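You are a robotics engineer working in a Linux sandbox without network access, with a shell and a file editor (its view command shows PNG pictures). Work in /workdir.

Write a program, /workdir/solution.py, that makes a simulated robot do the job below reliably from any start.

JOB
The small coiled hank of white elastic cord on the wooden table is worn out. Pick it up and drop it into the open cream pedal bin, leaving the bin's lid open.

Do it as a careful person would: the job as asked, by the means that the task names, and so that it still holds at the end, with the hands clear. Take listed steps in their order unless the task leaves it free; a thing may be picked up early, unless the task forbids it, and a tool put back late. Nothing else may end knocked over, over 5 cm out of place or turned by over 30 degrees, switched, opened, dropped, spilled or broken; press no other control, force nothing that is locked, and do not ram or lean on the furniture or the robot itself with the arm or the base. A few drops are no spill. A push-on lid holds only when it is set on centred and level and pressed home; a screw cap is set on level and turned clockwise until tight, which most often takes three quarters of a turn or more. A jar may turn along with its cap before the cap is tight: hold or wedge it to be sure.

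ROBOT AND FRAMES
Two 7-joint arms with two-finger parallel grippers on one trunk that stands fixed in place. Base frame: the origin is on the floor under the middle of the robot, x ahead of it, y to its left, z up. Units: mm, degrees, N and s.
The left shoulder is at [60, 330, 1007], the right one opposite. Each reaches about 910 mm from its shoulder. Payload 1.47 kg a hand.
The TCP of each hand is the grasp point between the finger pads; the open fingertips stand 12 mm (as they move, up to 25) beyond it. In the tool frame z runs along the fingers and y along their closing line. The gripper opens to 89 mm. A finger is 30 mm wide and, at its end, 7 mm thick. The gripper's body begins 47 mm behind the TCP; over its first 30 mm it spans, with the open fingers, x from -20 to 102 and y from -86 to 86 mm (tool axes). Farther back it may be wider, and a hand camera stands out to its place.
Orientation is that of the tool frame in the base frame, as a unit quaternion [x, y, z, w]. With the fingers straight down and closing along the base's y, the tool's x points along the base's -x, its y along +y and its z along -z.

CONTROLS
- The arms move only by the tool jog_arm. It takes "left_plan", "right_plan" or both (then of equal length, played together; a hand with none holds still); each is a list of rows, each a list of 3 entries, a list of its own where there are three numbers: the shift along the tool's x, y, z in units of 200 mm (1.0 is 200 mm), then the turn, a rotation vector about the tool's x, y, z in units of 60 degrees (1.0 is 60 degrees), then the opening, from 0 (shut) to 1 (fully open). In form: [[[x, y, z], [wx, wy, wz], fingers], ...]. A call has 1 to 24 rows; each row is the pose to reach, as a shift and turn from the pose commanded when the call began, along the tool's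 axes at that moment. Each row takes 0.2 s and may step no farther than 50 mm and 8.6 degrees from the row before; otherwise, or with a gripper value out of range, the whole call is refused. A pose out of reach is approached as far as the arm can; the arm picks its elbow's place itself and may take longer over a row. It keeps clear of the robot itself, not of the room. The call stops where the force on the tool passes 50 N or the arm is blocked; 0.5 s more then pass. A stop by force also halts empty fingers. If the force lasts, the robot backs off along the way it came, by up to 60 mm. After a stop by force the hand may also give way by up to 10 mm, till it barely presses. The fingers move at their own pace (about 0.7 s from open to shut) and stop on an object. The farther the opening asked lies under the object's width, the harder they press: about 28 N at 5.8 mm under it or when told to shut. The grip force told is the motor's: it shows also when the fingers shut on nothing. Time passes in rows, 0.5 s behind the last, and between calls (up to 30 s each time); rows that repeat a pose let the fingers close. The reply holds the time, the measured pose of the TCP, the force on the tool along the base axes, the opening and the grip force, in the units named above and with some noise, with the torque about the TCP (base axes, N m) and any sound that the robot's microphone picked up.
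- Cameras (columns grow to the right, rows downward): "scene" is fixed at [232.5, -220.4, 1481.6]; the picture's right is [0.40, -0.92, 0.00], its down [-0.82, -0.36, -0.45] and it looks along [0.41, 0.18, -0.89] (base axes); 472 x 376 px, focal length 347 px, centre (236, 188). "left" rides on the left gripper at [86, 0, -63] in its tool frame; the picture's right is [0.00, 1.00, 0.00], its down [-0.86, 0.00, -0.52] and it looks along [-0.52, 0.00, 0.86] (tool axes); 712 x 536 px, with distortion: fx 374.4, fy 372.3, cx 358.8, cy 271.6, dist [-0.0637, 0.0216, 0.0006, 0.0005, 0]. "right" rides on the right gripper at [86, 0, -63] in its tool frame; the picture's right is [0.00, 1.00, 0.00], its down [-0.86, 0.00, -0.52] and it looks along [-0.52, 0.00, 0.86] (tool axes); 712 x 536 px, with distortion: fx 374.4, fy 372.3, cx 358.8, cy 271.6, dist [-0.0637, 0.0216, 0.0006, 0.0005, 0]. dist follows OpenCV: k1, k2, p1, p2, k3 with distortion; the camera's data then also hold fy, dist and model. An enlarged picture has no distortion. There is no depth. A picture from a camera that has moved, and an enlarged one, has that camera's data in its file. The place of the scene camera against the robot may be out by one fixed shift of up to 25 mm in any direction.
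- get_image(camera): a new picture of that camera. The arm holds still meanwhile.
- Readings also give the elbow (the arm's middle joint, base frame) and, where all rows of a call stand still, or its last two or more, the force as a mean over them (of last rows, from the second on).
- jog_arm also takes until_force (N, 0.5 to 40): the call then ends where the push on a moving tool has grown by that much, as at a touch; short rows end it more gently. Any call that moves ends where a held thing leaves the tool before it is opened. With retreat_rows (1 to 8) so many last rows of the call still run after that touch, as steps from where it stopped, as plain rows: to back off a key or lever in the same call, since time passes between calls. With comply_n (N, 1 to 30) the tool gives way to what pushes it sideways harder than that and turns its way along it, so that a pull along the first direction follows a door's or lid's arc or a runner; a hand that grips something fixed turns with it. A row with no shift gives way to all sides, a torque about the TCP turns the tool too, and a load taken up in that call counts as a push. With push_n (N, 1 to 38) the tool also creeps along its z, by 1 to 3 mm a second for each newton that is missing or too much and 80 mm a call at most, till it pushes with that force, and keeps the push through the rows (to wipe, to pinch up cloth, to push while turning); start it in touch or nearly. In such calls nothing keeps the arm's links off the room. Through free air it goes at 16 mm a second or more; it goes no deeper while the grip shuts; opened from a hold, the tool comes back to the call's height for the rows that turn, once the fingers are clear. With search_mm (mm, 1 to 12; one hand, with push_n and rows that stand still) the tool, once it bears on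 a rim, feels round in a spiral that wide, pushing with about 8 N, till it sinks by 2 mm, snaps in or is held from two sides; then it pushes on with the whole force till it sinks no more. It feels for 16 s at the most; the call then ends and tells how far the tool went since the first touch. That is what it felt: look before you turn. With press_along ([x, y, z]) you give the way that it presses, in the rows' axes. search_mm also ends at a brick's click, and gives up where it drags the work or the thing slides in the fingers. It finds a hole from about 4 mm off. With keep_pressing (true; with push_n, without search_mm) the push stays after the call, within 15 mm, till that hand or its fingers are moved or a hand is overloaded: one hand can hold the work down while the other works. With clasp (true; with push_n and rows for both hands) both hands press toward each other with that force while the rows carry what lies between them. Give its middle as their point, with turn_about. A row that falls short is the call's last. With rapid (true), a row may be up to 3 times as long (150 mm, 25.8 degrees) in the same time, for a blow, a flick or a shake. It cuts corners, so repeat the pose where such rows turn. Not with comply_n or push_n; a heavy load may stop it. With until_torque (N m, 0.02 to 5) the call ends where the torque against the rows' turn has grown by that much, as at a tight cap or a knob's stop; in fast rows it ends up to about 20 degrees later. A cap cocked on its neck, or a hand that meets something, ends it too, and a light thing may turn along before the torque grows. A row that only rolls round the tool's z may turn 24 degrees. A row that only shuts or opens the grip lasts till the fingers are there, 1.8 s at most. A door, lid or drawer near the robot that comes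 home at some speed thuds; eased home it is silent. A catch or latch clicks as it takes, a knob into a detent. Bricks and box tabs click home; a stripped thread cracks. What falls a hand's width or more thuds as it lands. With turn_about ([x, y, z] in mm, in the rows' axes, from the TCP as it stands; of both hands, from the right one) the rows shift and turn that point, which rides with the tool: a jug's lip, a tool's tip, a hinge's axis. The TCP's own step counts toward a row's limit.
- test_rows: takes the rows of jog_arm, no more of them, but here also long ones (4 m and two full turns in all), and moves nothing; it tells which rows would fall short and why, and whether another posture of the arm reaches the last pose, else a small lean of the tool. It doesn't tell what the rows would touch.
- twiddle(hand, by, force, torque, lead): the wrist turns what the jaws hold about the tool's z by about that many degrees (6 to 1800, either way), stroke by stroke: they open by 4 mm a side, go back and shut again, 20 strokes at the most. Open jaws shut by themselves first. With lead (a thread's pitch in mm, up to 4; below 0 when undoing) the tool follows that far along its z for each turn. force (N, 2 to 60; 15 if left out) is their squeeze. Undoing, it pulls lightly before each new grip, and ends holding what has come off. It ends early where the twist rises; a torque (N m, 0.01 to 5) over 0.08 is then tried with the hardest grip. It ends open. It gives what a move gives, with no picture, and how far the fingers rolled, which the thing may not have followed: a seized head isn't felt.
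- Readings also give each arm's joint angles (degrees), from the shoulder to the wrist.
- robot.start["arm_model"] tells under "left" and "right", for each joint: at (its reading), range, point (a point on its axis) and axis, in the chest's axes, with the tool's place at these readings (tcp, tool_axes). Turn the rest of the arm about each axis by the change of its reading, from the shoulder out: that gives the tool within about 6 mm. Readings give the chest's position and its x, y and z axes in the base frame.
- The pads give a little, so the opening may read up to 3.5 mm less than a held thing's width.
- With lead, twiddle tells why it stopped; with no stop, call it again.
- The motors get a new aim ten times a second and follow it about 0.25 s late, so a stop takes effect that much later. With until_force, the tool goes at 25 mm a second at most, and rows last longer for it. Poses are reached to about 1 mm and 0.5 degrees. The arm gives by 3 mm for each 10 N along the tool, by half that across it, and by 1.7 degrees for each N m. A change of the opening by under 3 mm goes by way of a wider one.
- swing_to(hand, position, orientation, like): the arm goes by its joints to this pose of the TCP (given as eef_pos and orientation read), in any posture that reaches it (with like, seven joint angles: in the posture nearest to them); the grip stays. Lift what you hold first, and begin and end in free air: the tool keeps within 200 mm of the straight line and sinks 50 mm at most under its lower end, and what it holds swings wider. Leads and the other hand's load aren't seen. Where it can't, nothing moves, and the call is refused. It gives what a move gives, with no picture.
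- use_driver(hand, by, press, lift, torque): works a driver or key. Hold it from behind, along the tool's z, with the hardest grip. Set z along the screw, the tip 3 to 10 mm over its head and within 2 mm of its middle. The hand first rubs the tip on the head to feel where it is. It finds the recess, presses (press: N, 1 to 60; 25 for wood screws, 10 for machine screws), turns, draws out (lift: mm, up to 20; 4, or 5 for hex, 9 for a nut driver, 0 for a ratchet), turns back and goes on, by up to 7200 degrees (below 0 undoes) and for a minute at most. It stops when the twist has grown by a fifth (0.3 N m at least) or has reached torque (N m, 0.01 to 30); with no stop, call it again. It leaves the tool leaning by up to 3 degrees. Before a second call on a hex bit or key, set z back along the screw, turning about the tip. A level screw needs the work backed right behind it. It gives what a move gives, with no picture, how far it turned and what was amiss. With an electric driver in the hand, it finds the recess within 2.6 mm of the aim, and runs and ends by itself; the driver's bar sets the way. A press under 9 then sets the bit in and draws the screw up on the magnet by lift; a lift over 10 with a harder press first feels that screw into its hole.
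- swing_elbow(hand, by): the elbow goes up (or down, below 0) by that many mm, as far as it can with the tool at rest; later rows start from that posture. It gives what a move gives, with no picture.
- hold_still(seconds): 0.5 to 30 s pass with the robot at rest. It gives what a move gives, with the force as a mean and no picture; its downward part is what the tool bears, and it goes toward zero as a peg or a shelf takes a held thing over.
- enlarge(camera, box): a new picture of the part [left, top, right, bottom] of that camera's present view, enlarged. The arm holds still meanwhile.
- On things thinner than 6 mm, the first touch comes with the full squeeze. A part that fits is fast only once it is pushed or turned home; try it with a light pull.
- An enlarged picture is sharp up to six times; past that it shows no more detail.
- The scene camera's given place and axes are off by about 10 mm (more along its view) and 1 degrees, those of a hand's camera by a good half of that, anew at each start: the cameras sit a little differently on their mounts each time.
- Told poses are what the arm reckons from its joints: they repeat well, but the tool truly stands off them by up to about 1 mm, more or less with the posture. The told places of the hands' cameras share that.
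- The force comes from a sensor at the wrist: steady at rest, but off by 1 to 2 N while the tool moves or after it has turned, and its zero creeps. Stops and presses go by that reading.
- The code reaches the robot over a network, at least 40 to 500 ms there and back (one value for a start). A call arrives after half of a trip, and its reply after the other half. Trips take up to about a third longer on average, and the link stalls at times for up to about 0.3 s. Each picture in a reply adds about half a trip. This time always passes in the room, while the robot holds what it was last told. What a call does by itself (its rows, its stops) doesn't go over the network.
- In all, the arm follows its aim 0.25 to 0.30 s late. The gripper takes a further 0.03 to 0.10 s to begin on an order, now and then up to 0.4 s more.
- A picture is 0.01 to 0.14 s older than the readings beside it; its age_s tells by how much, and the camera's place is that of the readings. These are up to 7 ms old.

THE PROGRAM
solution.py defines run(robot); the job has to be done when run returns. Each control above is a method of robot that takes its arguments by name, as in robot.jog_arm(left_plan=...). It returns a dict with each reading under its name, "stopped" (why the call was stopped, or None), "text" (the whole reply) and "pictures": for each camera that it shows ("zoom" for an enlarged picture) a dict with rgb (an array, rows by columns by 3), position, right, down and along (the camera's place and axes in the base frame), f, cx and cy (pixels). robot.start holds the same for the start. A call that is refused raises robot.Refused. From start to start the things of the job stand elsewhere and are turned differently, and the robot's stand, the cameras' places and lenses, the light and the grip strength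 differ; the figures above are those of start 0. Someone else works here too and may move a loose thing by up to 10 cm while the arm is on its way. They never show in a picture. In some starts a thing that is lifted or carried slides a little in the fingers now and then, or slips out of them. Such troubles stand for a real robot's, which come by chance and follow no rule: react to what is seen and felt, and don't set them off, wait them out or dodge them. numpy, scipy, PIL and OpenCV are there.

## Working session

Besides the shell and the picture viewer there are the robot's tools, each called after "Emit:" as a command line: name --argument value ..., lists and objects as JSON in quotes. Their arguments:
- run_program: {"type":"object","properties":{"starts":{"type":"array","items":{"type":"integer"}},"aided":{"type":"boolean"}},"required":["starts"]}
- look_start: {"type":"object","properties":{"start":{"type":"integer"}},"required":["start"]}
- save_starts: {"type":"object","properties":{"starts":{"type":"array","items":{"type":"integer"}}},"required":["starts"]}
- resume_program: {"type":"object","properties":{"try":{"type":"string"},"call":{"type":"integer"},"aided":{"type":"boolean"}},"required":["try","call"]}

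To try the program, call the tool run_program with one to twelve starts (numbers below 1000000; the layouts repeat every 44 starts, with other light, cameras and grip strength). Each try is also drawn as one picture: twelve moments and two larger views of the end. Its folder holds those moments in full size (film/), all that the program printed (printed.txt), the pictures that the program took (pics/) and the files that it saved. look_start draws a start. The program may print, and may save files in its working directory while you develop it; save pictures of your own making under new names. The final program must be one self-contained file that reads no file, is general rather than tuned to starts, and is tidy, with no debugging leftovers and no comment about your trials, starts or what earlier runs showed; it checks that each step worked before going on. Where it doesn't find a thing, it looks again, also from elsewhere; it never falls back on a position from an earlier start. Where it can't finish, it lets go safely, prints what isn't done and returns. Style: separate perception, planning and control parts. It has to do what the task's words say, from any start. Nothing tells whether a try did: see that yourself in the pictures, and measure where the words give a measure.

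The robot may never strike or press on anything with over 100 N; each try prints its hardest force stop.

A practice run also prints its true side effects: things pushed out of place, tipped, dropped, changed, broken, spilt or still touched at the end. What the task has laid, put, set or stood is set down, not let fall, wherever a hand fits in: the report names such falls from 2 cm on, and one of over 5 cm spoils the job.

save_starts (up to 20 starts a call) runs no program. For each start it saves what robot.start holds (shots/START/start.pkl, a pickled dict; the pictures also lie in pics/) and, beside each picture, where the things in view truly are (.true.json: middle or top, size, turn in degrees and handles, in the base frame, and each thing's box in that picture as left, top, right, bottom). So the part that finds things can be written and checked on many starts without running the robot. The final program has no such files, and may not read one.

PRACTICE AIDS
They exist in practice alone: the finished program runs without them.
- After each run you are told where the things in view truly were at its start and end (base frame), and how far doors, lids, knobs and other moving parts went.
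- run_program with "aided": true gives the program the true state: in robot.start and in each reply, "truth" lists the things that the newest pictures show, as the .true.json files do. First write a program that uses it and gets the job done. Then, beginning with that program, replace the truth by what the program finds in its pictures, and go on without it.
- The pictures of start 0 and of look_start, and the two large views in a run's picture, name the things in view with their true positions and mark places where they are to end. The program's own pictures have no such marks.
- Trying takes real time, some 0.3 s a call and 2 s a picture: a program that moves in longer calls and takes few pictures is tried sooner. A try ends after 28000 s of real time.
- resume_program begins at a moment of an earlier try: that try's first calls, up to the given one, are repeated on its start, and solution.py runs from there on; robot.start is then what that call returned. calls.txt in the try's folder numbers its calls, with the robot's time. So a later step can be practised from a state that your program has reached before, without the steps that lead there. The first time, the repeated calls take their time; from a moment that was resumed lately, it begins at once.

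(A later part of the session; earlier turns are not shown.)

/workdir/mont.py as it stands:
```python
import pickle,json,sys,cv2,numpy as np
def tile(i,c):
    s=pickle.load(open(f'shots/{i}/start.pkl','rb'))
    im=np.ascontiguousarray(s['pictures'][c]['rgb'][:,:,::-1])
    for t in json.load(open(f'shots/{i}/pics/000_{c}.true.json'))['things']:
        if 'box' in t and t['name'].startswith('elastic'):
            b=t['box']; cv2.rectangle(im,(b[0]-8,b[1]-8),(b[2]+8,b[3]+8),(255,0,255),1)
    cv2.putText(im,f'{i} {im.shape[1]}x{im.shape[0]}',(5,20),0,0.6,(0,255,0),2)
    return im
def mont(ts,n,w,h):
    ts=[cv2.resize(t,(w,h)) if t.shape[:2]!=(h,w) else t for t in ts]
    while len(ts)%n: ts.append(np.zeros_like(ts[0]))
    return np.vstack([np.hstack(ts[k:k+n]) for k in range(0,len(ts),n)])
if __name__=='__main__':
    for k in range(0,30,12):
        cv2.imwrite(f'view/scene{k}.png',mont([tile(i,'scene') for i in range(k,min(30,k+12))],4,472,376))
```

View /workdir/view/left0.png

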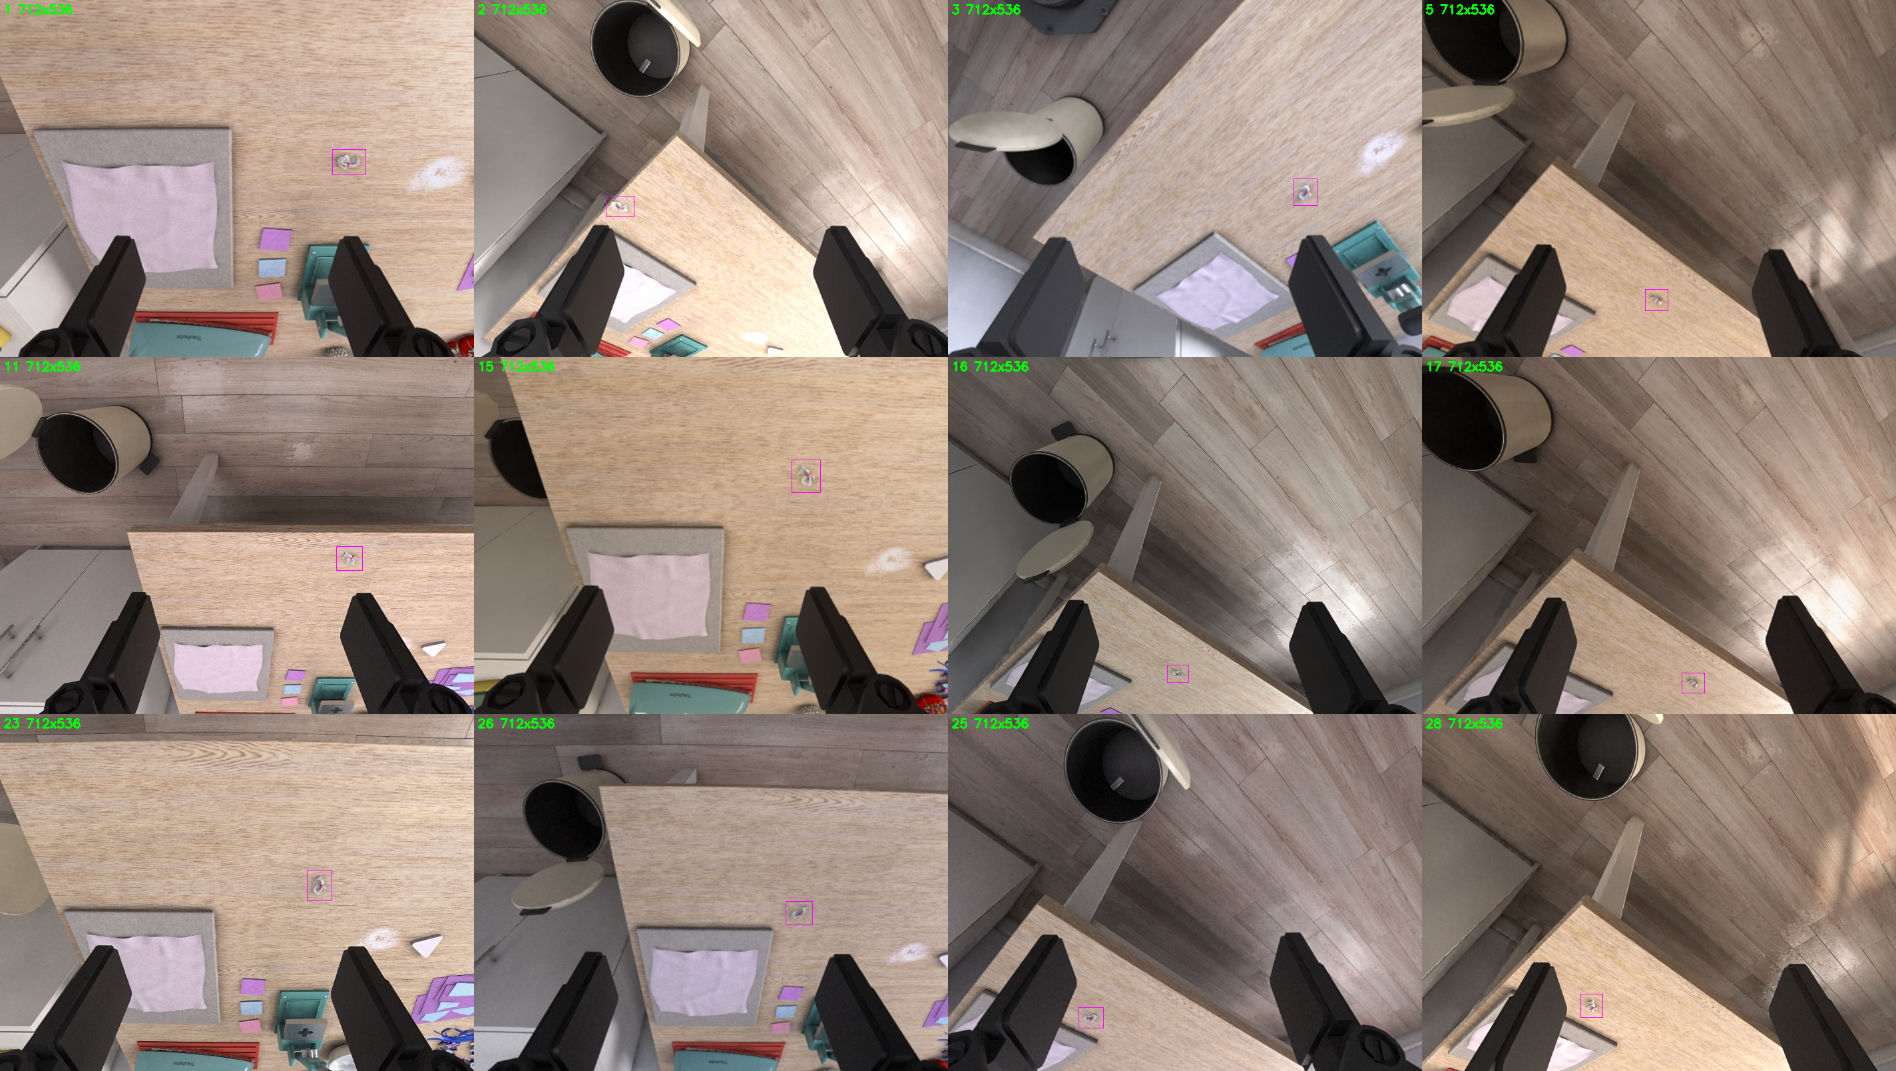

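View /workdir/view/right0.png

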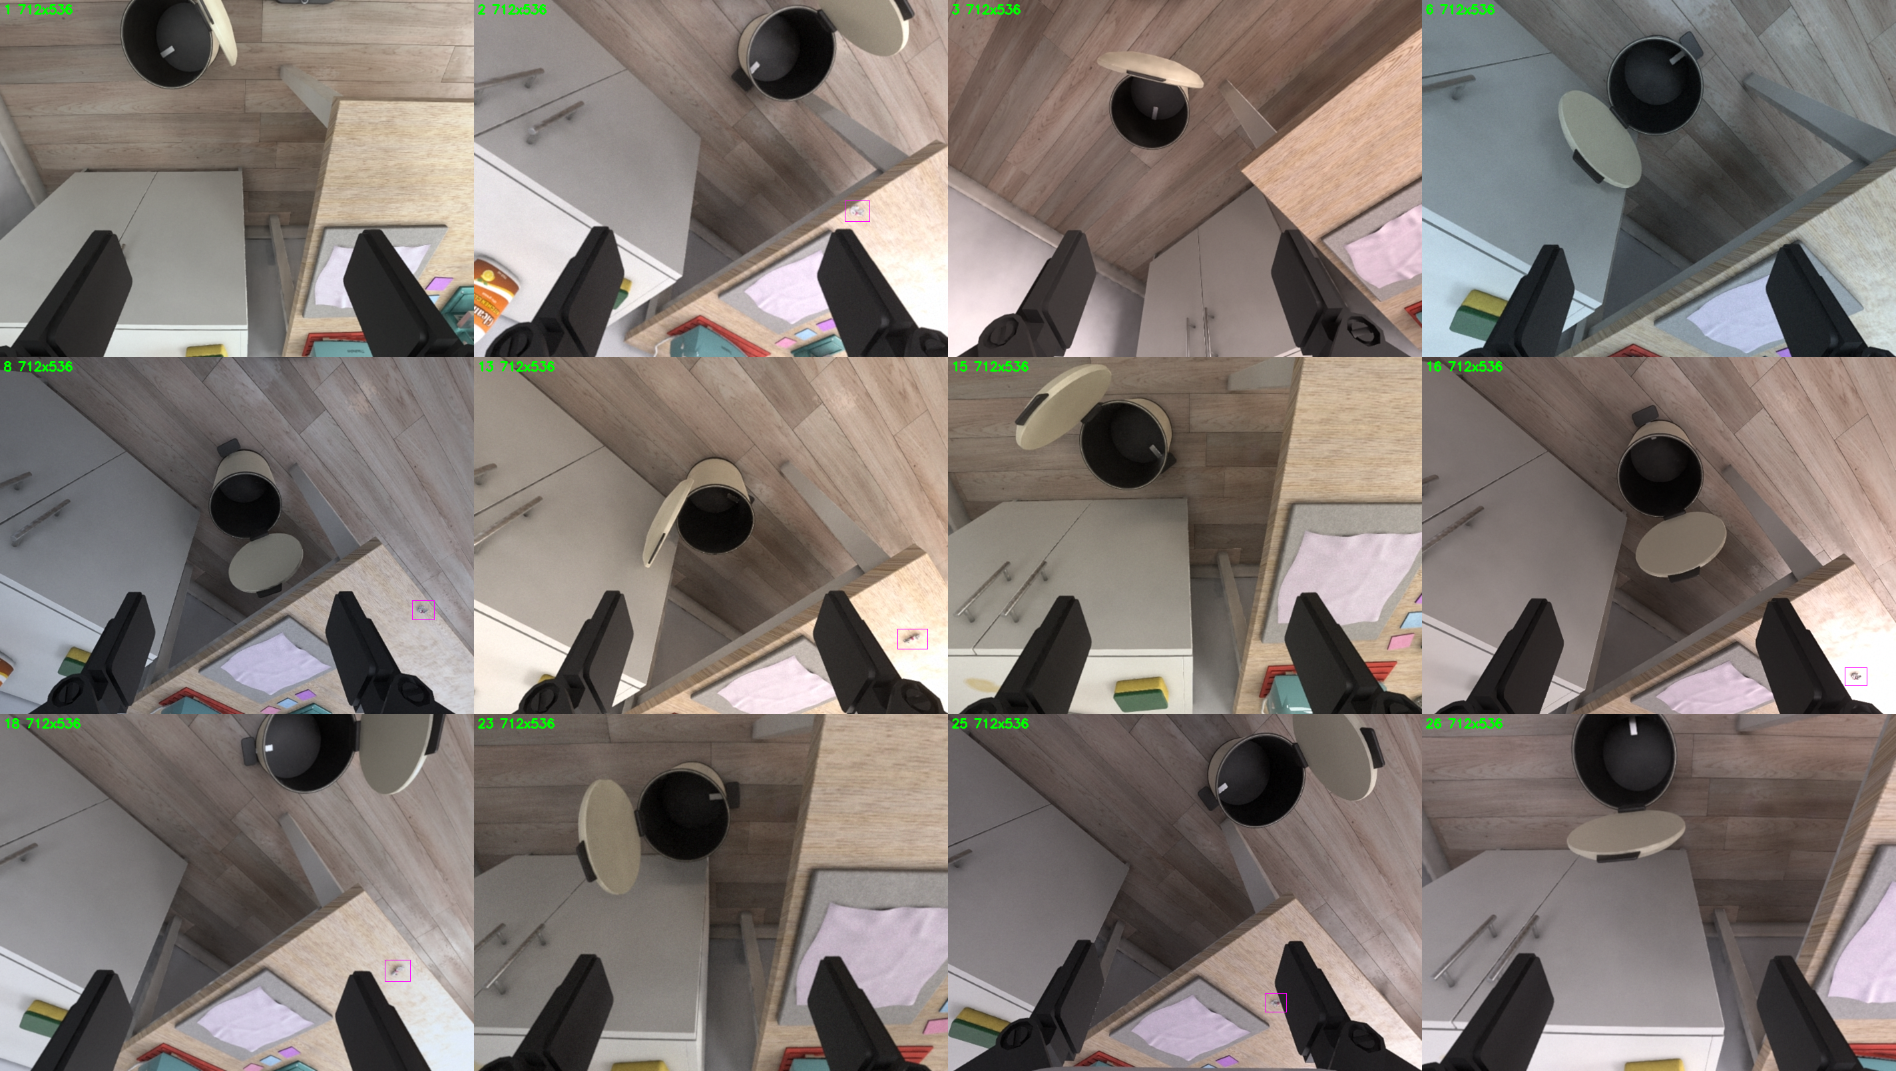

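View /workdir/view/hanks.png

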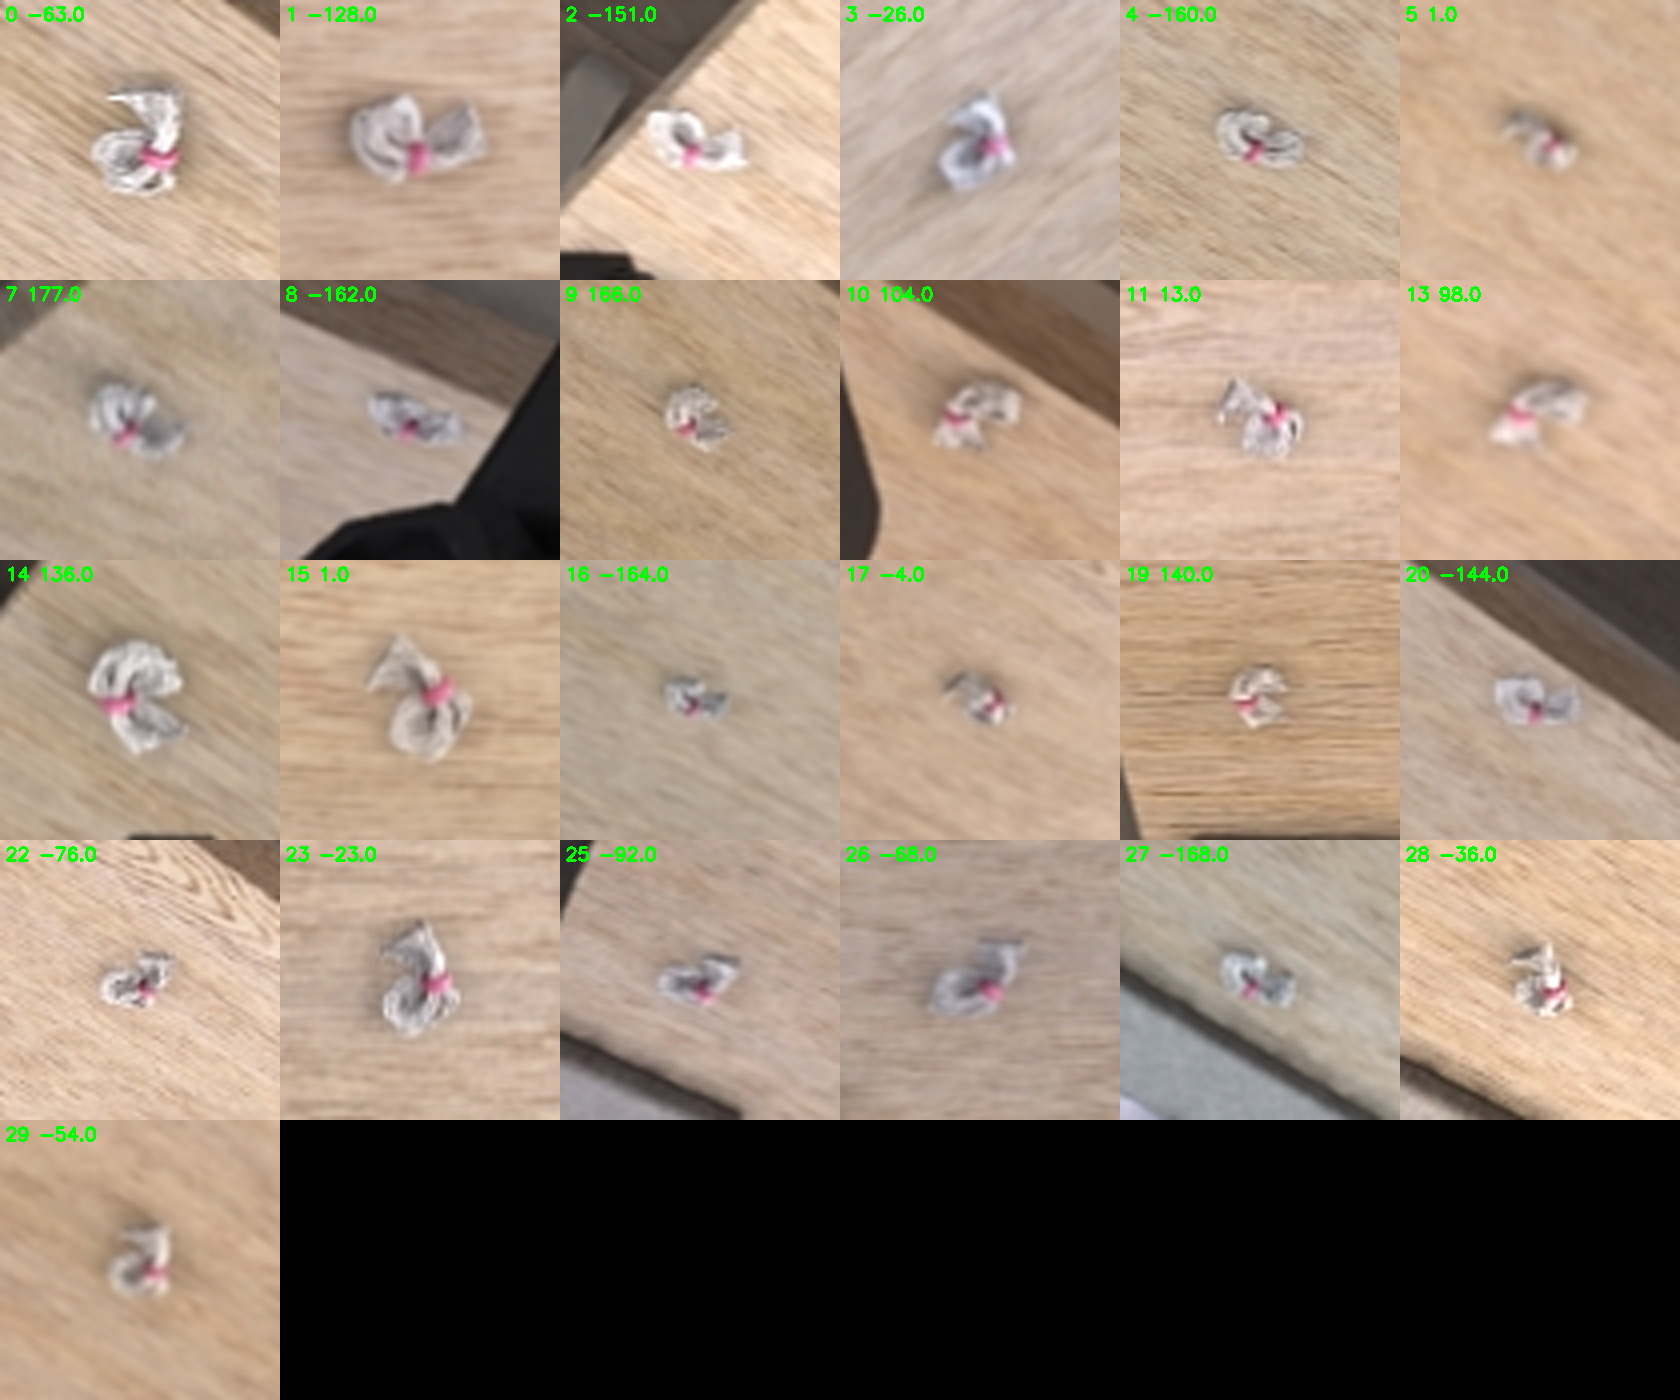

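```bash
cd /workdir; cat > kin.py <<'E'
import numpy as np, pickle
from scipy.spatial.transform import Rotation as Rot
class Arm:
    def __init__(s,start,hand):
        m=start['arm_model'][hand]
        A=np.array(start['chest axes']).T; o=np.array(start['chest position'])
        s.at=np.array(m['at']); s.rng=np.array(m['range'])
        s.pt=np.array(m['point'])@A.T+o; s.ax=np.array(m['axis'])@A.T; s.ax/=np.linalg.norm(s.ax,axis=1)[:,None]
        s.tcp=A@np.array(m['tcp'])+o; s.R=Rot.from_matrix(A@np.array(m['tool_axes']).T).as_matrix()
    def fk(s,q):
        R=np.eye(3);t=np.zeros(3);P=[];X=[]
        for i in range(7):
            P.append(R@s.pt[i]+t);X.append(R@s.ax[i])
            r=Rot.from_rotvec(s.ax[i]*np.radians(q[i]-s.at[i])).as_matrix()
            t=R@(s.pt[i]-r@s.pt[i])+t;R=R@r
        return R@s.tcp+t,R@s.R,np.array(P),np.array(X)
if __name__=='__main__':
    np.set_printoptions(precision=2,suppress=True)
    for i in (0,1,5):
      st=pickle.load(open(f'shots/{i}/start.pkl','rb'))
      for h in ('left','right'):
        a=Arm(st,h); p,R,P,X=a.fk(np.zeros(7)); print(h,p,'\n',R,'\n',np.hstack([P,X]))
        if i>0: break
    for i in range(30):
        st=pickle.load(open(f'shots/{i}/start.pkl','rb')); print(i,st['left_joint angles'],st['right_joint angles'],st['left_orientation'],st['right_orientation'])
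E
python3 kin.py
```

```text
left [ -41.03  330.   1889.42] 
 [[-1.  0. -0.]
 [-0. -1. -0.]
 [-0. -0.  1.]] 
 [[  60.03  330.01 1007.1     0.      0.     -1.  ]
 [  60.03  330.01 1007.1    -0.      1.      0.  ]
 [  60.03  329.98 1300.08    0.     -0.     -1.  ]
 [ 112.5   330.   1300.13   -0.      1.      0.  ]
 [  35.05  330.05 1642.61    0.     -0.     -1.  ]
 [  35.05  330.05 1642.61   -0.      1.      0.  ]
 [ -41.    330.   1739.62    0.      0.     -1.  ]]
right [ -40.91 -329.92 1889.44] 
 [[-1.  0. -0.]
 [-0. -1.  0.]
 [-0.  0.  1.]] 
 [[  60.17 -329.99 1007.1     0.      0.      1.  ]
 [  60.17 -329.99 1007.1    -0.      1.      0.  ]
 [  60.18 -330.05 1300.06    0.     -0.      1.  ]
 [ 112.67 -330.01 1300.13   -0.      1.      0.  ]
 [  35.13 -330.05 1642.6    -0.     -0.      1.  ]
 [  35.13 -330.05 1642.6    -0.      1.     -0.  ]
 [ -40.9  -330.   1739.64   -0.      0.      1.  ]]
left [ -40.98  329.98 1889.23] 
 [[-1.  0.  0.]
 [-0. -1. -0.]
 [ 0. -0.  1.]] 
 [[  60.07  329.89 1007.      0.      0.     -1.  ]
 [  60.07  329.89 1007.      0.      1.      0.  ]
 [  60.05  329.9  1300.03   -0.      0.     -1.  ]
 [ 112.56  329.9  1299.94    0.      1.      0.  ]
 [  35.02  329.91 1642.47   -0.      0.     -1.  ]
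 [  35.02  329.91 1642.47   -0.      1.      0.  ]
 [ -40.96  329.91 1739.43   -0.      0.     -1.  ]]
left [ -41.16  330.05 1889.08] 
 [[-1.  0.  0.]
 [-0. -1.  0.]
 [ 0.  0.  1.]] 
 [[  59.83  330.01 1006.9     0.      0.     -1.  ]
 [  59.83  330.01 1006.9    -0.      1.      0.  ]
 [  59.85  330.06 1299.85   -0.      0.     -1.  ]
 [ 112.32  330.1  1299.86   -0.      1.      0.  ]
 [  34.81  330.06 1642.26   -0.     -0.     -1.  ]
 [  34.81  330.06 1642.26   -0.      1.     -0.  ]
 [ -41.19  330.05 1739.28   -0.     -0.     -1.  ]]
0 [-13.3, 17.5, 26.0, 101.3, -8.5, 63.1, -164.5] [111.3, -45.0, -83.6, 100.7, -44.7, 86.9, -146.6] [0.0, 1.0, 0.0, 0.0] [0.0, 1.0, 0.0, 0.0]
1 [-24.0, 32.4, 54.1, 86.1, -26.7, 75.1, -147.2] [73.6, -40.1, -43.3, 128.2, -26.6, 83.9, -139.1] [0.0, 1.0, 0.0, 0.0] [0.002, 1.0, -0.001, 0.002]
2 [47.0, -9.3, -18.1, 115.5, -3.0, 73.4, -150.0] [74.3, -39.8, -51.5, 123.2, -30.2, 84.9, -146.8] [0.0, 1.0, 0.0, 0.001] [0.0, 1.0, 0.0, 0.0]
3 [-45.5, -41.9, 16.3, 140.1, 10.9, 80.8, 145.0] [39.8, 14.5, 4.3, 87.5, -1.1, 77.9, -135.8] [0.0, 1.0, 0.0, 0.0] [-0.001, 1.0, 0.0, 0.0]
4 [24.3, -4.4, 5.2, 119.8, 0.4, 64.5, -150.7] [108.7, -53.1, -76.5, 100.6, -51.2, 94.2, -144.8] [0.0, 1.0, 0.0, 0.0] [0.0, 1.0, 0.0, 0.0]
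5 [91.7, -37.1, -67.5, 124.0, -35.1, 75.3, -140.7] [94.1, -35.1, -62.1, 122.0, -31.3, 78.1, -135.8] [0.0, 1.0, -0.001, -0.001] [0.001, 1.0, 0.0, 0.0]
6 [-22.9, 8.5, -15.0, 104.0, 2.4, 67.9, 141.4] [-56.8, 30.8, 75.2, 105.4, -31.9, 69.3, -151.4] [-0.001, 1.0, 0.0, 0.0] [0.0, 1.0, 0.0, 0.0]
7 [-3.8, 4.1, 16.2, 117.8, -1.4, 58.2, -166.9] [64.5, -30.8, -37.7, 127.3, -18.7, 78.5, -145.4] [0.0, 1.0, 0.0, 0.0] [0.0, 1.0, 0.0, 0.0]
8 [-38.0, -12.8, -6.5, 131.4, -1.6, 61.3, 136.5] [66.1, -21.5, -37.3, 121.4, -13.3, 76.2, -146.1] [0.0, 1.0, 0.0, 0.0] [0.0, 1.0, 0.0, 0.001]
9 [52.1, -16.4, -25.2, 120.1, -7.2, 75.0, -150.3] [112.3, -46.4, -83.1, 99.9, -46.0, 88.2, -145.8] [-0.001, 1.0, 0.0, -0.001] [0.0, 1.0, 0.0, 0.0]
10 [4.0, 4.0, 11.8, 115.1, -1.0, 60.9, -163.5] [-74.7, 31.6, 92.6, 117.1, -34.2, 68.6, -147.8] [-0.002, 1.0, 0.0, 0.001] [-0.001, 1.0, 0.0, 0.0]
11 [40.2, -11.2, -13.0, 118.0, -2.6, 72.9, -151.8] [115.2, -38.8, -90.6, 111.8, -41.0, 72.8, -141.1] [0.001, 1.0, 0.0, 0.0] [0.001, 1.0, 0.0, 0.0]
12 [-40.7, -13.4, -6.4, 129.9, -1.6, 63.4, 133.9] [66.5, -19.0, -38.6, 125.3, -12.5, 70.2, -146.3] [0.0, 1.0, 0.0, 0.0] [-0.001, 1.0, 0.0, 0.001]
13 [-5.1, 8.1, 26.0, 109.0, -3.9, 63.8, -157.6] [81.2, -39.1, -64.9, 128.5, -36.4, 74.1, -146.3] [0.0, 1.0, 0.0, 0.0] [0.0, 1.0, 0.0, 0.0]
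14 [-9.5, 23.7, 28.9, 94.1, -12.3, 65.4, -157.5] [90.8, -32.1, -85.7, 119.4, -35.0, 67.5, -159.1] [0.0, 1.0, 0.0, 0.0] [0.001, 1.0, 0.0, 0.001]
15 [40.3, -9.5, -12.5, 119.4, -2.2, 69.9, -151.3] [97.5, -33.6, -69.1, 117.1, -31.8, 78.2, -140.5] [0.0, 1.0, 0.0, 0.0] [0.0, 1.0, 0.001, 0.0]
16 [72.2, -26.0, -43.2, 125.6, -18.1, 74.7, -143.0] [85.9, -30.0, -65.5, 125.3, -28.8, 70.6, -146.0] [-0.001, 1.0, 0.0, 0.0] [0.0, 1.0, 0.001, 0.0]
17 [27.5, -3.6, -14.5, 122.5, -1.0, 61.0, -166.5] [-43.8, 32.8, 69.8, 99.8, -32.5, 70.9, -145.5] [0.0, 1.0, 0.0, 0.0] [0.002, 1.0, 0.0, 0.0]
18 [-81.9, -14.4, 67.3, 122.3, 14.8, 64.1, 158.1] [16.4, 0.9, 12.1, 103.9, -0.3, 75.1, -151.4] [0.0, 1.0, 0.0, 0.0] [0.0, 1.0, 0.0, 0.001]
19 [78.0, -22.1, -53.4, 122.4, -18.5, 72.0, -147.4] [111.1, -44.7, -81.5, 99.5, -44.1, 89.0, -146.2] [0.0, 1.0, -0.001, 0.0] [0.0, 1.0, 0.0, 0.001]
20 [73.6, -28.2, -50.5, 123.0, -22.0, 76.7, -148.3] [-42.9, 32.4, 69.5, 92.4, -31.0, 77.0, -149.2] [0.002, 1.0, -0.001, 0.001] [0.0, 1.0, 0.0, 0.0]
21 [-24.5, -15.9, -24.4, 126.1, -7.0, 68.6, 134.5] [-59.2, 30.2, 87.2, 112.1, -32.4, 69.6, -139.8] [0.0, 1.0, 0.0, -0.001] [0.002, 1.0, 0.001, 0.0]
22 [45.8, -10.9, -28.1, 121.4, -5.5, 68.3, -159.8] [95.5, -31.5, -64.3, 116.9, -28.7, 79.4, -139.4] [0.0, 1.0, 0.0, 0.0] [-0.001, 1.0, 0.0, 0.0]
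23 [40.1, -10.3, -12.7, 119.9, -2.4, 70.2, -151.6] [116.6, -39.8, -90.6, 110.5, -41.8, 74.0, -140.3] [0.0, 1.0, 0.0, 0.0] [0.001, 1.0, 0.0, 0.001]
24 [-4.8, 9.7, -28.9, 105.3, 5.1, 66.2, 144.5] [79.1, -48.2, -56.1, 124.7, -38.3, 87.9, -144.0] [0.0, 1.0, 0.0, 0.0] [0.0, 1.0, 0.0, 0.0]
25 [88.7, -38.4, -67.2, 127.4, -36.6, 73.4, -141.0] [27.4, -4.2, 3.0, 114.8, 0.2, 69.4, -149.7] [-0.001, 1.0, 0.0, 0.0] [0.0, 1.0, 0.0, 0.0]
26 [40.1, -12.2, -13.4, 118.4, -2.9, 73.4, -152.2] [-25.4, 30.4, 47.2, 90.2, -23.3, 69.7, -153.9] [0.0, 1.0, 0.0, 0.001] [0.0, 1.0, 0.0, 0.0]
27 [82.8, -29.3, -49.3, 121.1, -22.1, 80.0, -138.4] [-74.9, 32.5, 96.1, 116.0, -34.4, 71.5, -145.4] [-0.001, 1.0, 0.001, -0.001] [0.0, 1.0, 0.0, 0.0]
28 [92.5, -35.9, -69.1, 124.7, -34.9, 73.2, -140.8] [20.6, -1.6, 4.9, 119.3, 0.2, 62.3, -154.5] [-0.001, 1.0, 0.0, 0.0] [0.0, 1.0, 0.0, 0.0]
29 [11.8, 6.4, 18.2, 104.0, -2.1, 69.9, -149.4] [83.1, -41.3, -64.4, 118.0, -36.8, 84.3, -150.0] [0.0, 1.0, 0.0, 0.0] [0.001, 1.0, -0.001, -0.001]
```

```bash
cd /workdir; mkdir -p dev; cat > dev/base.py <<'E'
import numpy as np, cv2, pickle
from scipy.spatial.transform import Rotation as Rot
np.set_printoptions(precision=1,suppress=True,linewidth=200)
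SH={'left':np.array([60,330,1007.]),'right':np.array([60,-330,1007.])}
def orient(psi,th):
    return Rot.from_euler('ZY',[psi,-th],degrees=True).as_matrix()@np.diag([1,-1,-1.])
def stretch(hand,p,psi,th):
    z=orient(psi,th)[:,2]; v=SH[hand]-(np.array(p)-247*z); a=v@z; b=np.linalg.norm(v-a*z)
    return np.hypot(a,b-76)
def azim(hand,p): return np.degrees(np.arctan2(p[1]-SH[hand][1],p[0]-SH[hand][0]))
def wrap(a): return (a+180)%360-180
class R:
    def __init__(s,robot):
        s.r=robot; s.last=robot.start; s.grip={'left':1.,'right':1.}; s.n=0; s.log=[]
        s.truth={t['name']:t for t in robot.start.get('truth',[])} if isinstance(robot.start.get('truth'),list) else robot.start.get('truth')
    def pose(s,h):
        p=np.array(s.last[h+'_eef_pos']); M=Rot.from_quat(s.last[h+'_orientation']).as_matrix()
        y=M[:,1]; psi=np.degrees(np.arctan2(y[0],-y[1]))
        ref=azim(h,p)+s.last[h+'_joint angles'][6]; psi=ref+wrap(psi-ref)
        f=np.array([np.cos(np.radians(psi)),np.sin(np.radians(psi)),0]); th=np.degrees(np.arctan2(M[:,2]@f,-M[2,2]))
        return p,psi,th,M
    def go(s,h,p=None,psi=None,th=None,grip=None,step=40,hold=0,quiet=False,**kw):
        p0,psi0,th0,M=s.pose(h)
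        p=p0 if p is None else np.array(p,float); psi=psi0 if psi is None else psi; th=th0 if th is None else th
        if grip is not None: s.grip[h]=grip
        n=int(max(1,np.ceil(np.linalg.norm(p-p0)/step),np.ceil(np.hypot(psi-psi0,th-th0)/8)))
        ws=[(p0+(p-p0)*k/n,orient(psi0+(psi-psi0)*k/n,th0+(th-th0)*k/n)) for k in range(1,n+1)]
        ws+=[ws[-1]]*hold
        for k in range(0,len(ws),20):
            q,_,_,M=s.pose(h)
            rows=[[(M.T@(w-q)/200).tolist(),(Rot.from_matrix(M.T@N).as_rotvec(degrees=True)/60).tolist(),s.grip[h]] for w,N in ws[k:k+20]]
            s.last=s.r.jog_arm(**{h+'_plan':rows},**kw)
            if s.last['stopped']: break
        q,a,b,_=s.pose(h); L=s.last
        if not quiet: print(f"t{L['time_s']} {h} want {p} {psi:.0f} {th:.0f} got {q} {a:.1f} {b:.1f} gap {L[h+'_finger_gap']} gf {L[h+'_grip_force']} F {L[h+'_force']} q {L[h+'_joint angles']} el {L[h+'_elbow']} stop {L['stopped']} pics {list(L.get('pictures',{}))}")
        return L
    def pic(s,c,tag=''):
        L=s.r.get_image(camera=c); s.log.append((tag,c,L,{k:v for k,v in s.last.items() if k!='pictures'})); return L
    def save(s): pickle.dump(s.log,open('log.pkl','wb'))
E
cat > dev/e1.py <<'E'
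def run(robot):
    r=R(robot); print(robot.start['truth'])
    H=np.array(r.truth['elastic cord hank']['centre']); B=np.array(r.truth['pedal bin']['centre'])
    h='left'
    p,psi,th,_=r.pose(h); print(p,psi,th)
    az=azim(h,H)
    L=r.go(h,[450,330,1050],az,0); print(L['text'])
    L=r.pic(h,'a'); print(L['text'], list(L.keys()))
    r.go('right',[300,-480,1150],0,0)
    r.go(h,[H[0]-60,H[1]+30,900],az,15); r.pic(h,'b'); r.pic('scene')
    T=H+[60,60,0]
    T=np.array([720,110,0.])
    for g in (1,.8,.6,.5,.4,.3,.2,0.):
        r.go(h,[T[0],T[1],790],az,0,grip=g,hold=4)
        r.go(h,[T[0],T[1],750],az,0,until_force=4,step=4)
        L=robot.hold_still(seconds=0.5); r.last=L; print('TOUCH',g,L['left_eef_pos'],L['left_force'],L['left_finger_gap'])
        r.go(h,[T[0],T[1],790],az,0)
        r.pic(h,f'g{g}')
    r.save()
E
cat dev/base.py dev/e1.py > solution.py; python3 -c "
from dev.base import *
print(stretch('left',[720,110,760],-18,0))"
```

```text
619.7010852370435
```

Emit:
run_program --starts '[0]' --aided true

```text
start 0: the program crashed; ended at 8 s after 4 calls; force stops 0; side effects: none; picture: runs/003_start0/film.png
truly, at the start (base frame, mm): elastic cord hank middle [692.0, 70.0, 753.0], turned -63.0 degrees; pedal bin middle [522.0, -218.0, 172.0], turned -109.0 degrees; sponge middle [911.0, -515.0, 816.0]
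truly, at the end (base frame, mm): elastic cord hank middle [692.0, 70.0, 753.0], turned -63.0 degrees; pedal bin middle [522.0, -218.0, 172.0], turned -109.0 degrees
[{'name': 'elastic cord hank', 'centre': [692.0, 70.0, 753.0], 'size': [30.0, 24.0, 7.0], 'yaw': -63.0, 'tilt': 0, 'foot_top_z': [750.0, 757.0]}, {'name': 'pedal bin', 'centre': [522.0, -218.0, 172.0], 'size': [250.0, 250.0, 345.0], 'yaw': -109.0, 'tilt': 0, 'foot_top_z': [0.0, 345.0]}, {'name': 'sponge', 'centre': [911.0, -515.0, 816.0], 'corners': [[910.0, -568.0, 803.0], [961.0, -495.0, 803.0], [912.0, -461.0, 803.0], [861.0, -534.0, 817.0]], 'top_z': 832.0}]
[598.9 238.3 939.2] -179.99999999999994 0.0
t4.7 left want [ 450.  330. 1050.] -22 0 got [ 449.3  330.4 1050.2] -22.4 -0.0 gap 88.9 gf 0.1 F [-1.9, -0.5, 4.3] q [-20.7, -18.5, 17.7, 121.1, 5.5, 76.6, -27.5] el [22.9, 299.0, 1301.1] stop None pics []
time_s: 4.7
left_eef_pos: [449.3, 330.4, 1050.2]
left_orientation: [0.981, -0.194, 0.0, -0.002]
left_force: [-1.9, -0.5, 4.3]
left_torque: [0.09, -0.26, -0.02]
left_finger_gap: 88.9
left_grip_force: 0.1
left_joint angles: [-20.7, -18.5, 17.7, 121.1, 5.5, 76.6, -27.5]
left_elbow: [22.9, 299.0, 1301.1]
right_eef_pos: [564.1, -313.6, 1008.1]
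right_orientation: [0.0, 1.0, 0.0, 0.0]
right_force: [0.0, 0.1, 0.0]
right_torque: [-0.01, -0.01, -0.01]
right_finger_gap: 88.9
right_grip_force: 0.0
right_joint angles: [111.4, -45.0, -83.6, 100.7, -44.7, 86.9, -146.6]
right_elbow: [183.2, -500.0, 1218.2]
left joints allow a turn about the tool's z of: [150.0, -260.0]
chest position: [0.1, 0.0, 1007.1]
chest axes: [[1.0, 0.0, 0.0], [0.0, 1.0, -0.0001], [0.0, 0.0001, 1.0]]
taken ['stopped', 'text', 'taken', 'truth', 'pictures']
Traceback (most recent call last):
  File "solution.py", line 48, in run
    r.go('right',[300,-480,1150],0,0)
    ~~~~^^^^^^^^^^^^^^^^^^^^^^^^^^^^^
  File "solution.py", line 32, in go
    s.last=s.r.jog_arm(**{h+'_plan':rows},**kw)
           ~~~~~~~~~~~^^^^^^^^^^^^^^^^^^^^^^^^^
Refused: row 1 steps farther than a row can; nothing moved
```

```bash
cd /workdir; ls -R runs/003_start0; cut -c1-400 runs/003_start0/calls.txt
```

```text
runs/003_start0:
calls.txt
film
film.png
pics
printed.txt
solution.py

runs/003_start0/film:
00_0s.png
01_0s.png
02_0s.png
03_7s.png
04_7s.png
05_7s.png
06_7s.png
07_7s.png
08_7s.png
09_8s.png
10_8s.png
11_8s.png

runs/003_start0/pics:
000_left.json
000_left.png
000_right.json
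000_right.png
000_scene.json
000_scene.png
002_left.json
002_left.png
1 4.7 s jog_arm
2 4.8 s get_image
3 7.2 s jog_arm
```

View /workdir/runs/003_start0/film.png

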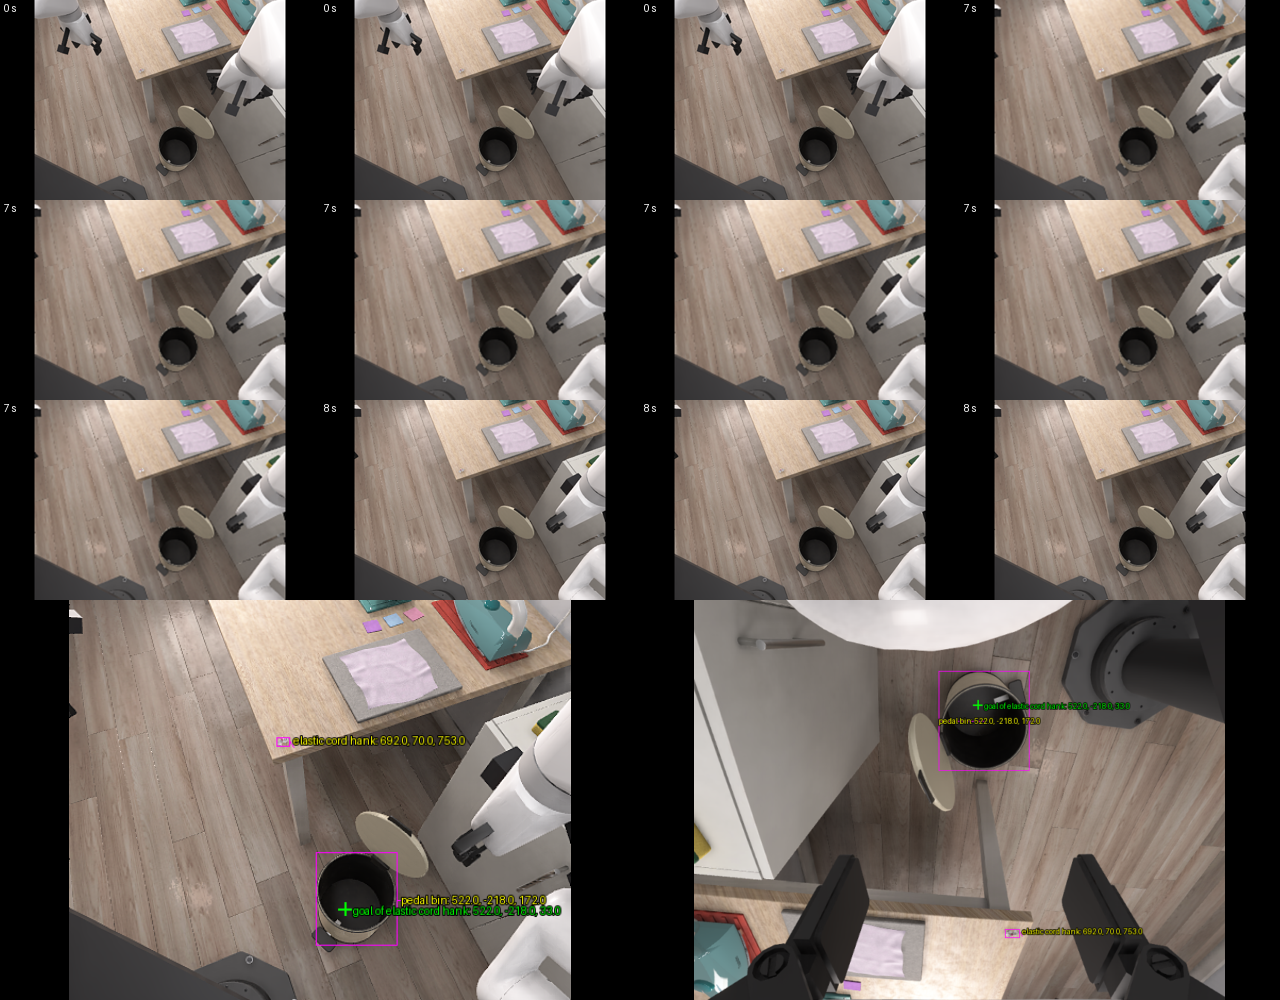

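```bash
cd /workdir; python3 - <<'E'
s=open('dev/base.py').read()
old=s[s.index("        for k in range(0,len(ws),20):"):s.index("        q,a,b,_=s.pose(h); L=s.last")]
new='''        for k in range(0,len(ws),24):
            q,_,_,M=s.pose(h)
            if np.linalg.norm(ws[k][0]-q)>49 or Rot.from_matrix(M.T@ws[k][1]).magnitude()>np.radians(8.5): print('SHORT'); break
            rows=[[(M.T@(w-q)/200).tolist(),(Rot.from_matrix(M.T@N).as_rotvec(degrees=True)/60).tolist(),s.grip[h]] for w,N in ws[k:k+24]]
            s.last=s.r.jog_arm(**{h+'_plan':rows},**kw)
            s.extra()
            if s.last['stopped']: break
'''
s=s.replace(old,new).replace("/8)))","/7.5)))")
s+='''    def extra(s):
        for l in s.last['text'].split('\\n'):
            if not l.startswith(('left_','right_','chest','time_s')): print('   >>',l)
'''
open('dev/base.py','w').write(s)
E
cat dev/base.py dev/e1.py > solution.py
```

```text
(no output)
```

Emit:
run_program --starts '[0]' --aided true

```text
start 0: the program ran to its end; ended at 65 s after 46 calls; force stops 0; side effects: none; picture: runs/004_start0/film.png
truly, at the start (base frame, mm): elastic cord hank middle [692.0, 70.0, 753.0], turned -63.0 degrees; pedal bin middle [522.0, -218.0, 172.0], turned -109.0 degrees; sponge middle [911.0, -515.0, 816.0]
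truly, at the end (base frame, mm): elastic cord hank middle [745.0, 16.0, 753.0], turned -80.0 degrees; pedal bin middle [522.0, -218.0, 172.0], turned -109.0 degrees; cotton square middle [996.0, -100.0, 763.0], its own corners [[994.0, 46.0, 764.0], [857.0, -90.0, 763.0], [994.0, -231.0, 763.0], [1132.0, -96.0, 763.0]], 100% lying open; wool pressing mat middle [1003.0, -100.0, 756.0], turned -135.0 degrees
2 109.8 789.5] -22.4 -0.5 gap 26.8 gf 0.1 F [0.1, 0.0, -0.4] q [8.3, 61.0, 20.1, 55.2, -19.0, 67.1, 3.8] el [335.0, 272.0, 1106.2] stop None pics []
   >> left joints allow a turn about the tool's z of: [190.0, -190.0]
t53.7 left want [720. 110. 790.] -22 0 got [719.8 109.8 790.8] -22.3 0.2 gap 17.9 gf 0.0 F [0.2, 0.0, 0.0] q [7.9, 59.9, 20.2, 57.2, -19.1, 65.5, 4.1] el [333.0, 273.9, 1111.1] stop None pics []
   >> left joints allow a turn about the tool's z of: [190.0, -190.0]
   >> stopped in row 7 (left hand): the force on the tool changed by as much as was asked; the commanded pose now lies on the row's line, as far along as the tool got
t55.7 left want [720. 110. 750.] -22 0 got [719.7 109.8 775.4] -22.4 0.1 gap 17.9 gf 0.2 F [0.0, -0.1, 1.1] q [8.1, 61.3, 19.7, 57.2, -19.2, 64.2, 4.2] el [334.9, 273.0, 1103.9] stop stopped in row 7 (left hand): the force on the tool changed by as much as was asked; the commanded pose now lies on the row's line, as far along as the tool got pics []
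TOUCH 0.2 [719.8, 109.7, 775.4] [0.2, 0.0, 0.3] 17.9
   >> left joints allow a turn about the tool's z of: [190.0, -190.0]
t57.9 left want [720. 110. 790.] -22 0 got [720.4 110.1 789. ] -22.4 -0.2 gap 17.9 gf 0.0 F [0.2, -0.2, -0.1] q [8.1, 60.6, 20.0, 56.0, -18.6, 66.3, 3.6] el [334.0, 273.0, 1108.0] stop None pics []
   >> left joints allow a turn about the tool's z of: [190.0, -190.0]
t59.9 left want [720. 110. 790.] -22 0 got [719.8 109.7 790.8] -22.4 -0.1 gap 0.0 gf 23.0 F [0.0, -0.2, 0.1] q [8.4, 60.2, 19.7, 56.4, -19.0, 66.3, 4.1] el [333.0, 272.0, 1109.9] stop None pics []
   >> left joints allow a turn about the tool's z of: [190.0, -190.0]
   >> stopped in row 7 (left hand): the force on the tool changed by as much as was asked; the commanded pose now lies on the row's line, as far along as the tool got
t62.0 left want [720. 110. 750.] -22 0 got [719.4 110.3 774.3] -22.3 0.1 gap 0.0 gf 22.7 F [-0.5, 0.1, 1.0] q [8.2, 61.2, 19.5, 57.5, -19.0, 64.0, 4.1] el [335.0, 273.0, 1105.0] stop stopped in row 7 (left hand): the force on the tool changed by as much as was asked; the commanded pose now lies on the row's line, as far along as the tool got pics []
TOUCH 0.0 [719.6, 110.2, 774.3] [0.0, 0.3, 0.1] 0.0
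   >> left joints allow a turn about the tool's z of: [190.0, -190.0]
t64.3 left want [720. 110. 790.] -22 0 got [720.4 109.3 790.3] -22.4 -0.1 gap 0.0 gf 22.6 F [-0.5, -0.1, 0.4] q [8.2, 60.4, 19.8, 56.1, -18.4, 66.2, 3.6] el [333.8, 272.0, 1109.0] stop None pics []
```

```bash
cd /workdir; ls runs/004_start0 runs/004_start0/pics; sed -n 2,14p runs/004_start0/printed.txt | cut -c1-420; grep TOUCH runs/004_start0/printed.txt
```

```text
runs/004_start0:
calls.txt
film
film.png
log.pkl
pics
printed.txt
solution.py

runs/004_start0/pics:
000_left.json
000_left.png
000_right.json
000_right.png
000_scene.json
000_scene.png
003_left.json
003_left.png
007_left.json
007_left.png
008_scene.json
008_scene.png
014_left.json
014_left.png
020_left.json
020_left.png
026_left.json
026_left.png
032_left.json
032_left.png
038_left.json
038_left.png
044_left.json
044_left.png
050_left.json
050_left.png
056_left.json
056_left.png
[598.9 238.3 939.2] -179.99999999999994 0.0
   >> left joints allow a turn about the tool's z of: [150.0, -260.0]
t5.1 left want [ 450.  330. 1050.] -22 0 got [ 449.9  329.4 1050.5] -22.3 0.0 gap 88.9 gf 0.1 F [-1.6, -0.7, 4.6] q [-20.7, -18.3, 17.7, 120.9, 5.9, 76.7, -27.5] el [23.9, 299.0, 1301.1] stop None pics []
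time_s: 5.1
left_eef_pos: [449.9, 329.4, 1050.5]
left_orientation: [0.981, -0.193, 0.0, 0.002]
left_force: [-1.6, -0.7, 4.6]
left_torque: [0.09, -0.23, -0.02]
left_finger_gap: 88.9
left_grip_force: 0.1
left_joint angles: [-20.7, -18.3, 17.7, 120.9, 5.9, 76.7, -27.5]
left_elbow: [23.9, 299.0, 1301.1]
right_eef_pos: [564.2, -313.7, 1008.1]
TOUCH 1 [720.5, 109.1, 762.3] [-0.4, -0.2, 0.3] 88.9
TOUCH 0.8 [720.6, 109.7, 768.5] [0.0, 0.0, -0.1] 70.7
TOUCH 0.6 [720.1, 109.8, 772.6] [0.0, 0.0, 0.4] 52.8
TOUCH 0.5 [720.3, 110.3, 773.7] [-0.1, 0.3, 0.2] 44.7
TOUCH 0.4 [720.5, 109.7, 774.8] [0.2, 0.0, 0.5] 35.9
TOUCH 0.3 [720.4, 110.7, 775.2] [0.0, 0.2, 0.0] 26.8
TOUCH 0.2 [719.8, 109.7, 775.4] [0.2, 0.0, 0.3] 17.9
TOUCH 0.0 [719.6, 110.2, 774.3] [0.0, 0.3, 0.1] 0.0
```

```bash
cd /workdir; sed -n 20,34p runs/004_start0/printed.txt | cut -c1-420; python3 - <<'E'
from mont import *
ts=[cv2.imread(f'runs/004_start0/pics/{n}.png') for n in ['003_left','007_left','008_scene','014_left','032_left','056_left']]
cv2.imwrite('view/a.png',mont(ts,3,640,482))
E
```

```text
right_joint angles: [111.4, -45.0, -83.6, 100.7, -44.7, 86.9, -146.6]
right_elbow: [183.2, -500.0, 1218.2]
left joints allow a turn about the tool's z of: [150.0, -260.0]
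chest position: [0.1, 0.0, 1007.1]
chest axes: [[1.0, 0.0, -0.0001], [0.0, 1.0, 0.0], [0.0001, 0.0, 1.0]]
taken ['stopped', 'text', 'taken', 'truth', 'pictures']
   >> right hand out of reach, approached as far as the arm can: row 8 (row 8: joint 7 at its end (1 is at the shoulder); short by 11.0 mm and 6.0 degrees)
   >> right joints allow a turn about the tool's z of: [350.0, 0.0]
SHORT
t7.7 right want [ 300. -480. 1150.] 0 0 got [ 488.  -362.1 1048.2] -128.2 -0.1 gap 88.9 gf 0.0 F [0.9, 1.2, -1.2] q [136.9, -102.1, -28.6, 104.9, -87.4, 151.9, -175.5] el [293.2, -514.0, 991.0] stop None pics []
   >> left joints allow a turn about the tool's z of: [210.0, -180.0]
t10.2 left want [632. 100. 900.] -22 15 got [632.2  99.4 899.4] -22.1 14.7 gap 88.9 gf 0.1 F [-2.1, -0.7, 5.1] q [-3.9, 24.9, 29.2, 103.6, -18.5, 40.8, 12.0] el [225.8, 316.0, 1253.0] stop None pics []
   >> left joints allow a turn about the tool's z of: [190.0, -190.0]
t13.2 left want [720. 110. 790.] -22 0 got [720.  110.6 789.5] -22.5 0.5 gap 88.9 gf 0.0 F [-1.9, -0.5, 4.4] q [6.7, 60.1, 22.1, 57.7, -20.9, 65.2, 4.6] el [333.9, 277.9, 1111.0] stop None pics []
   >> left joints allow a turn about the tool's z of: [190.0, -190.0]
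```

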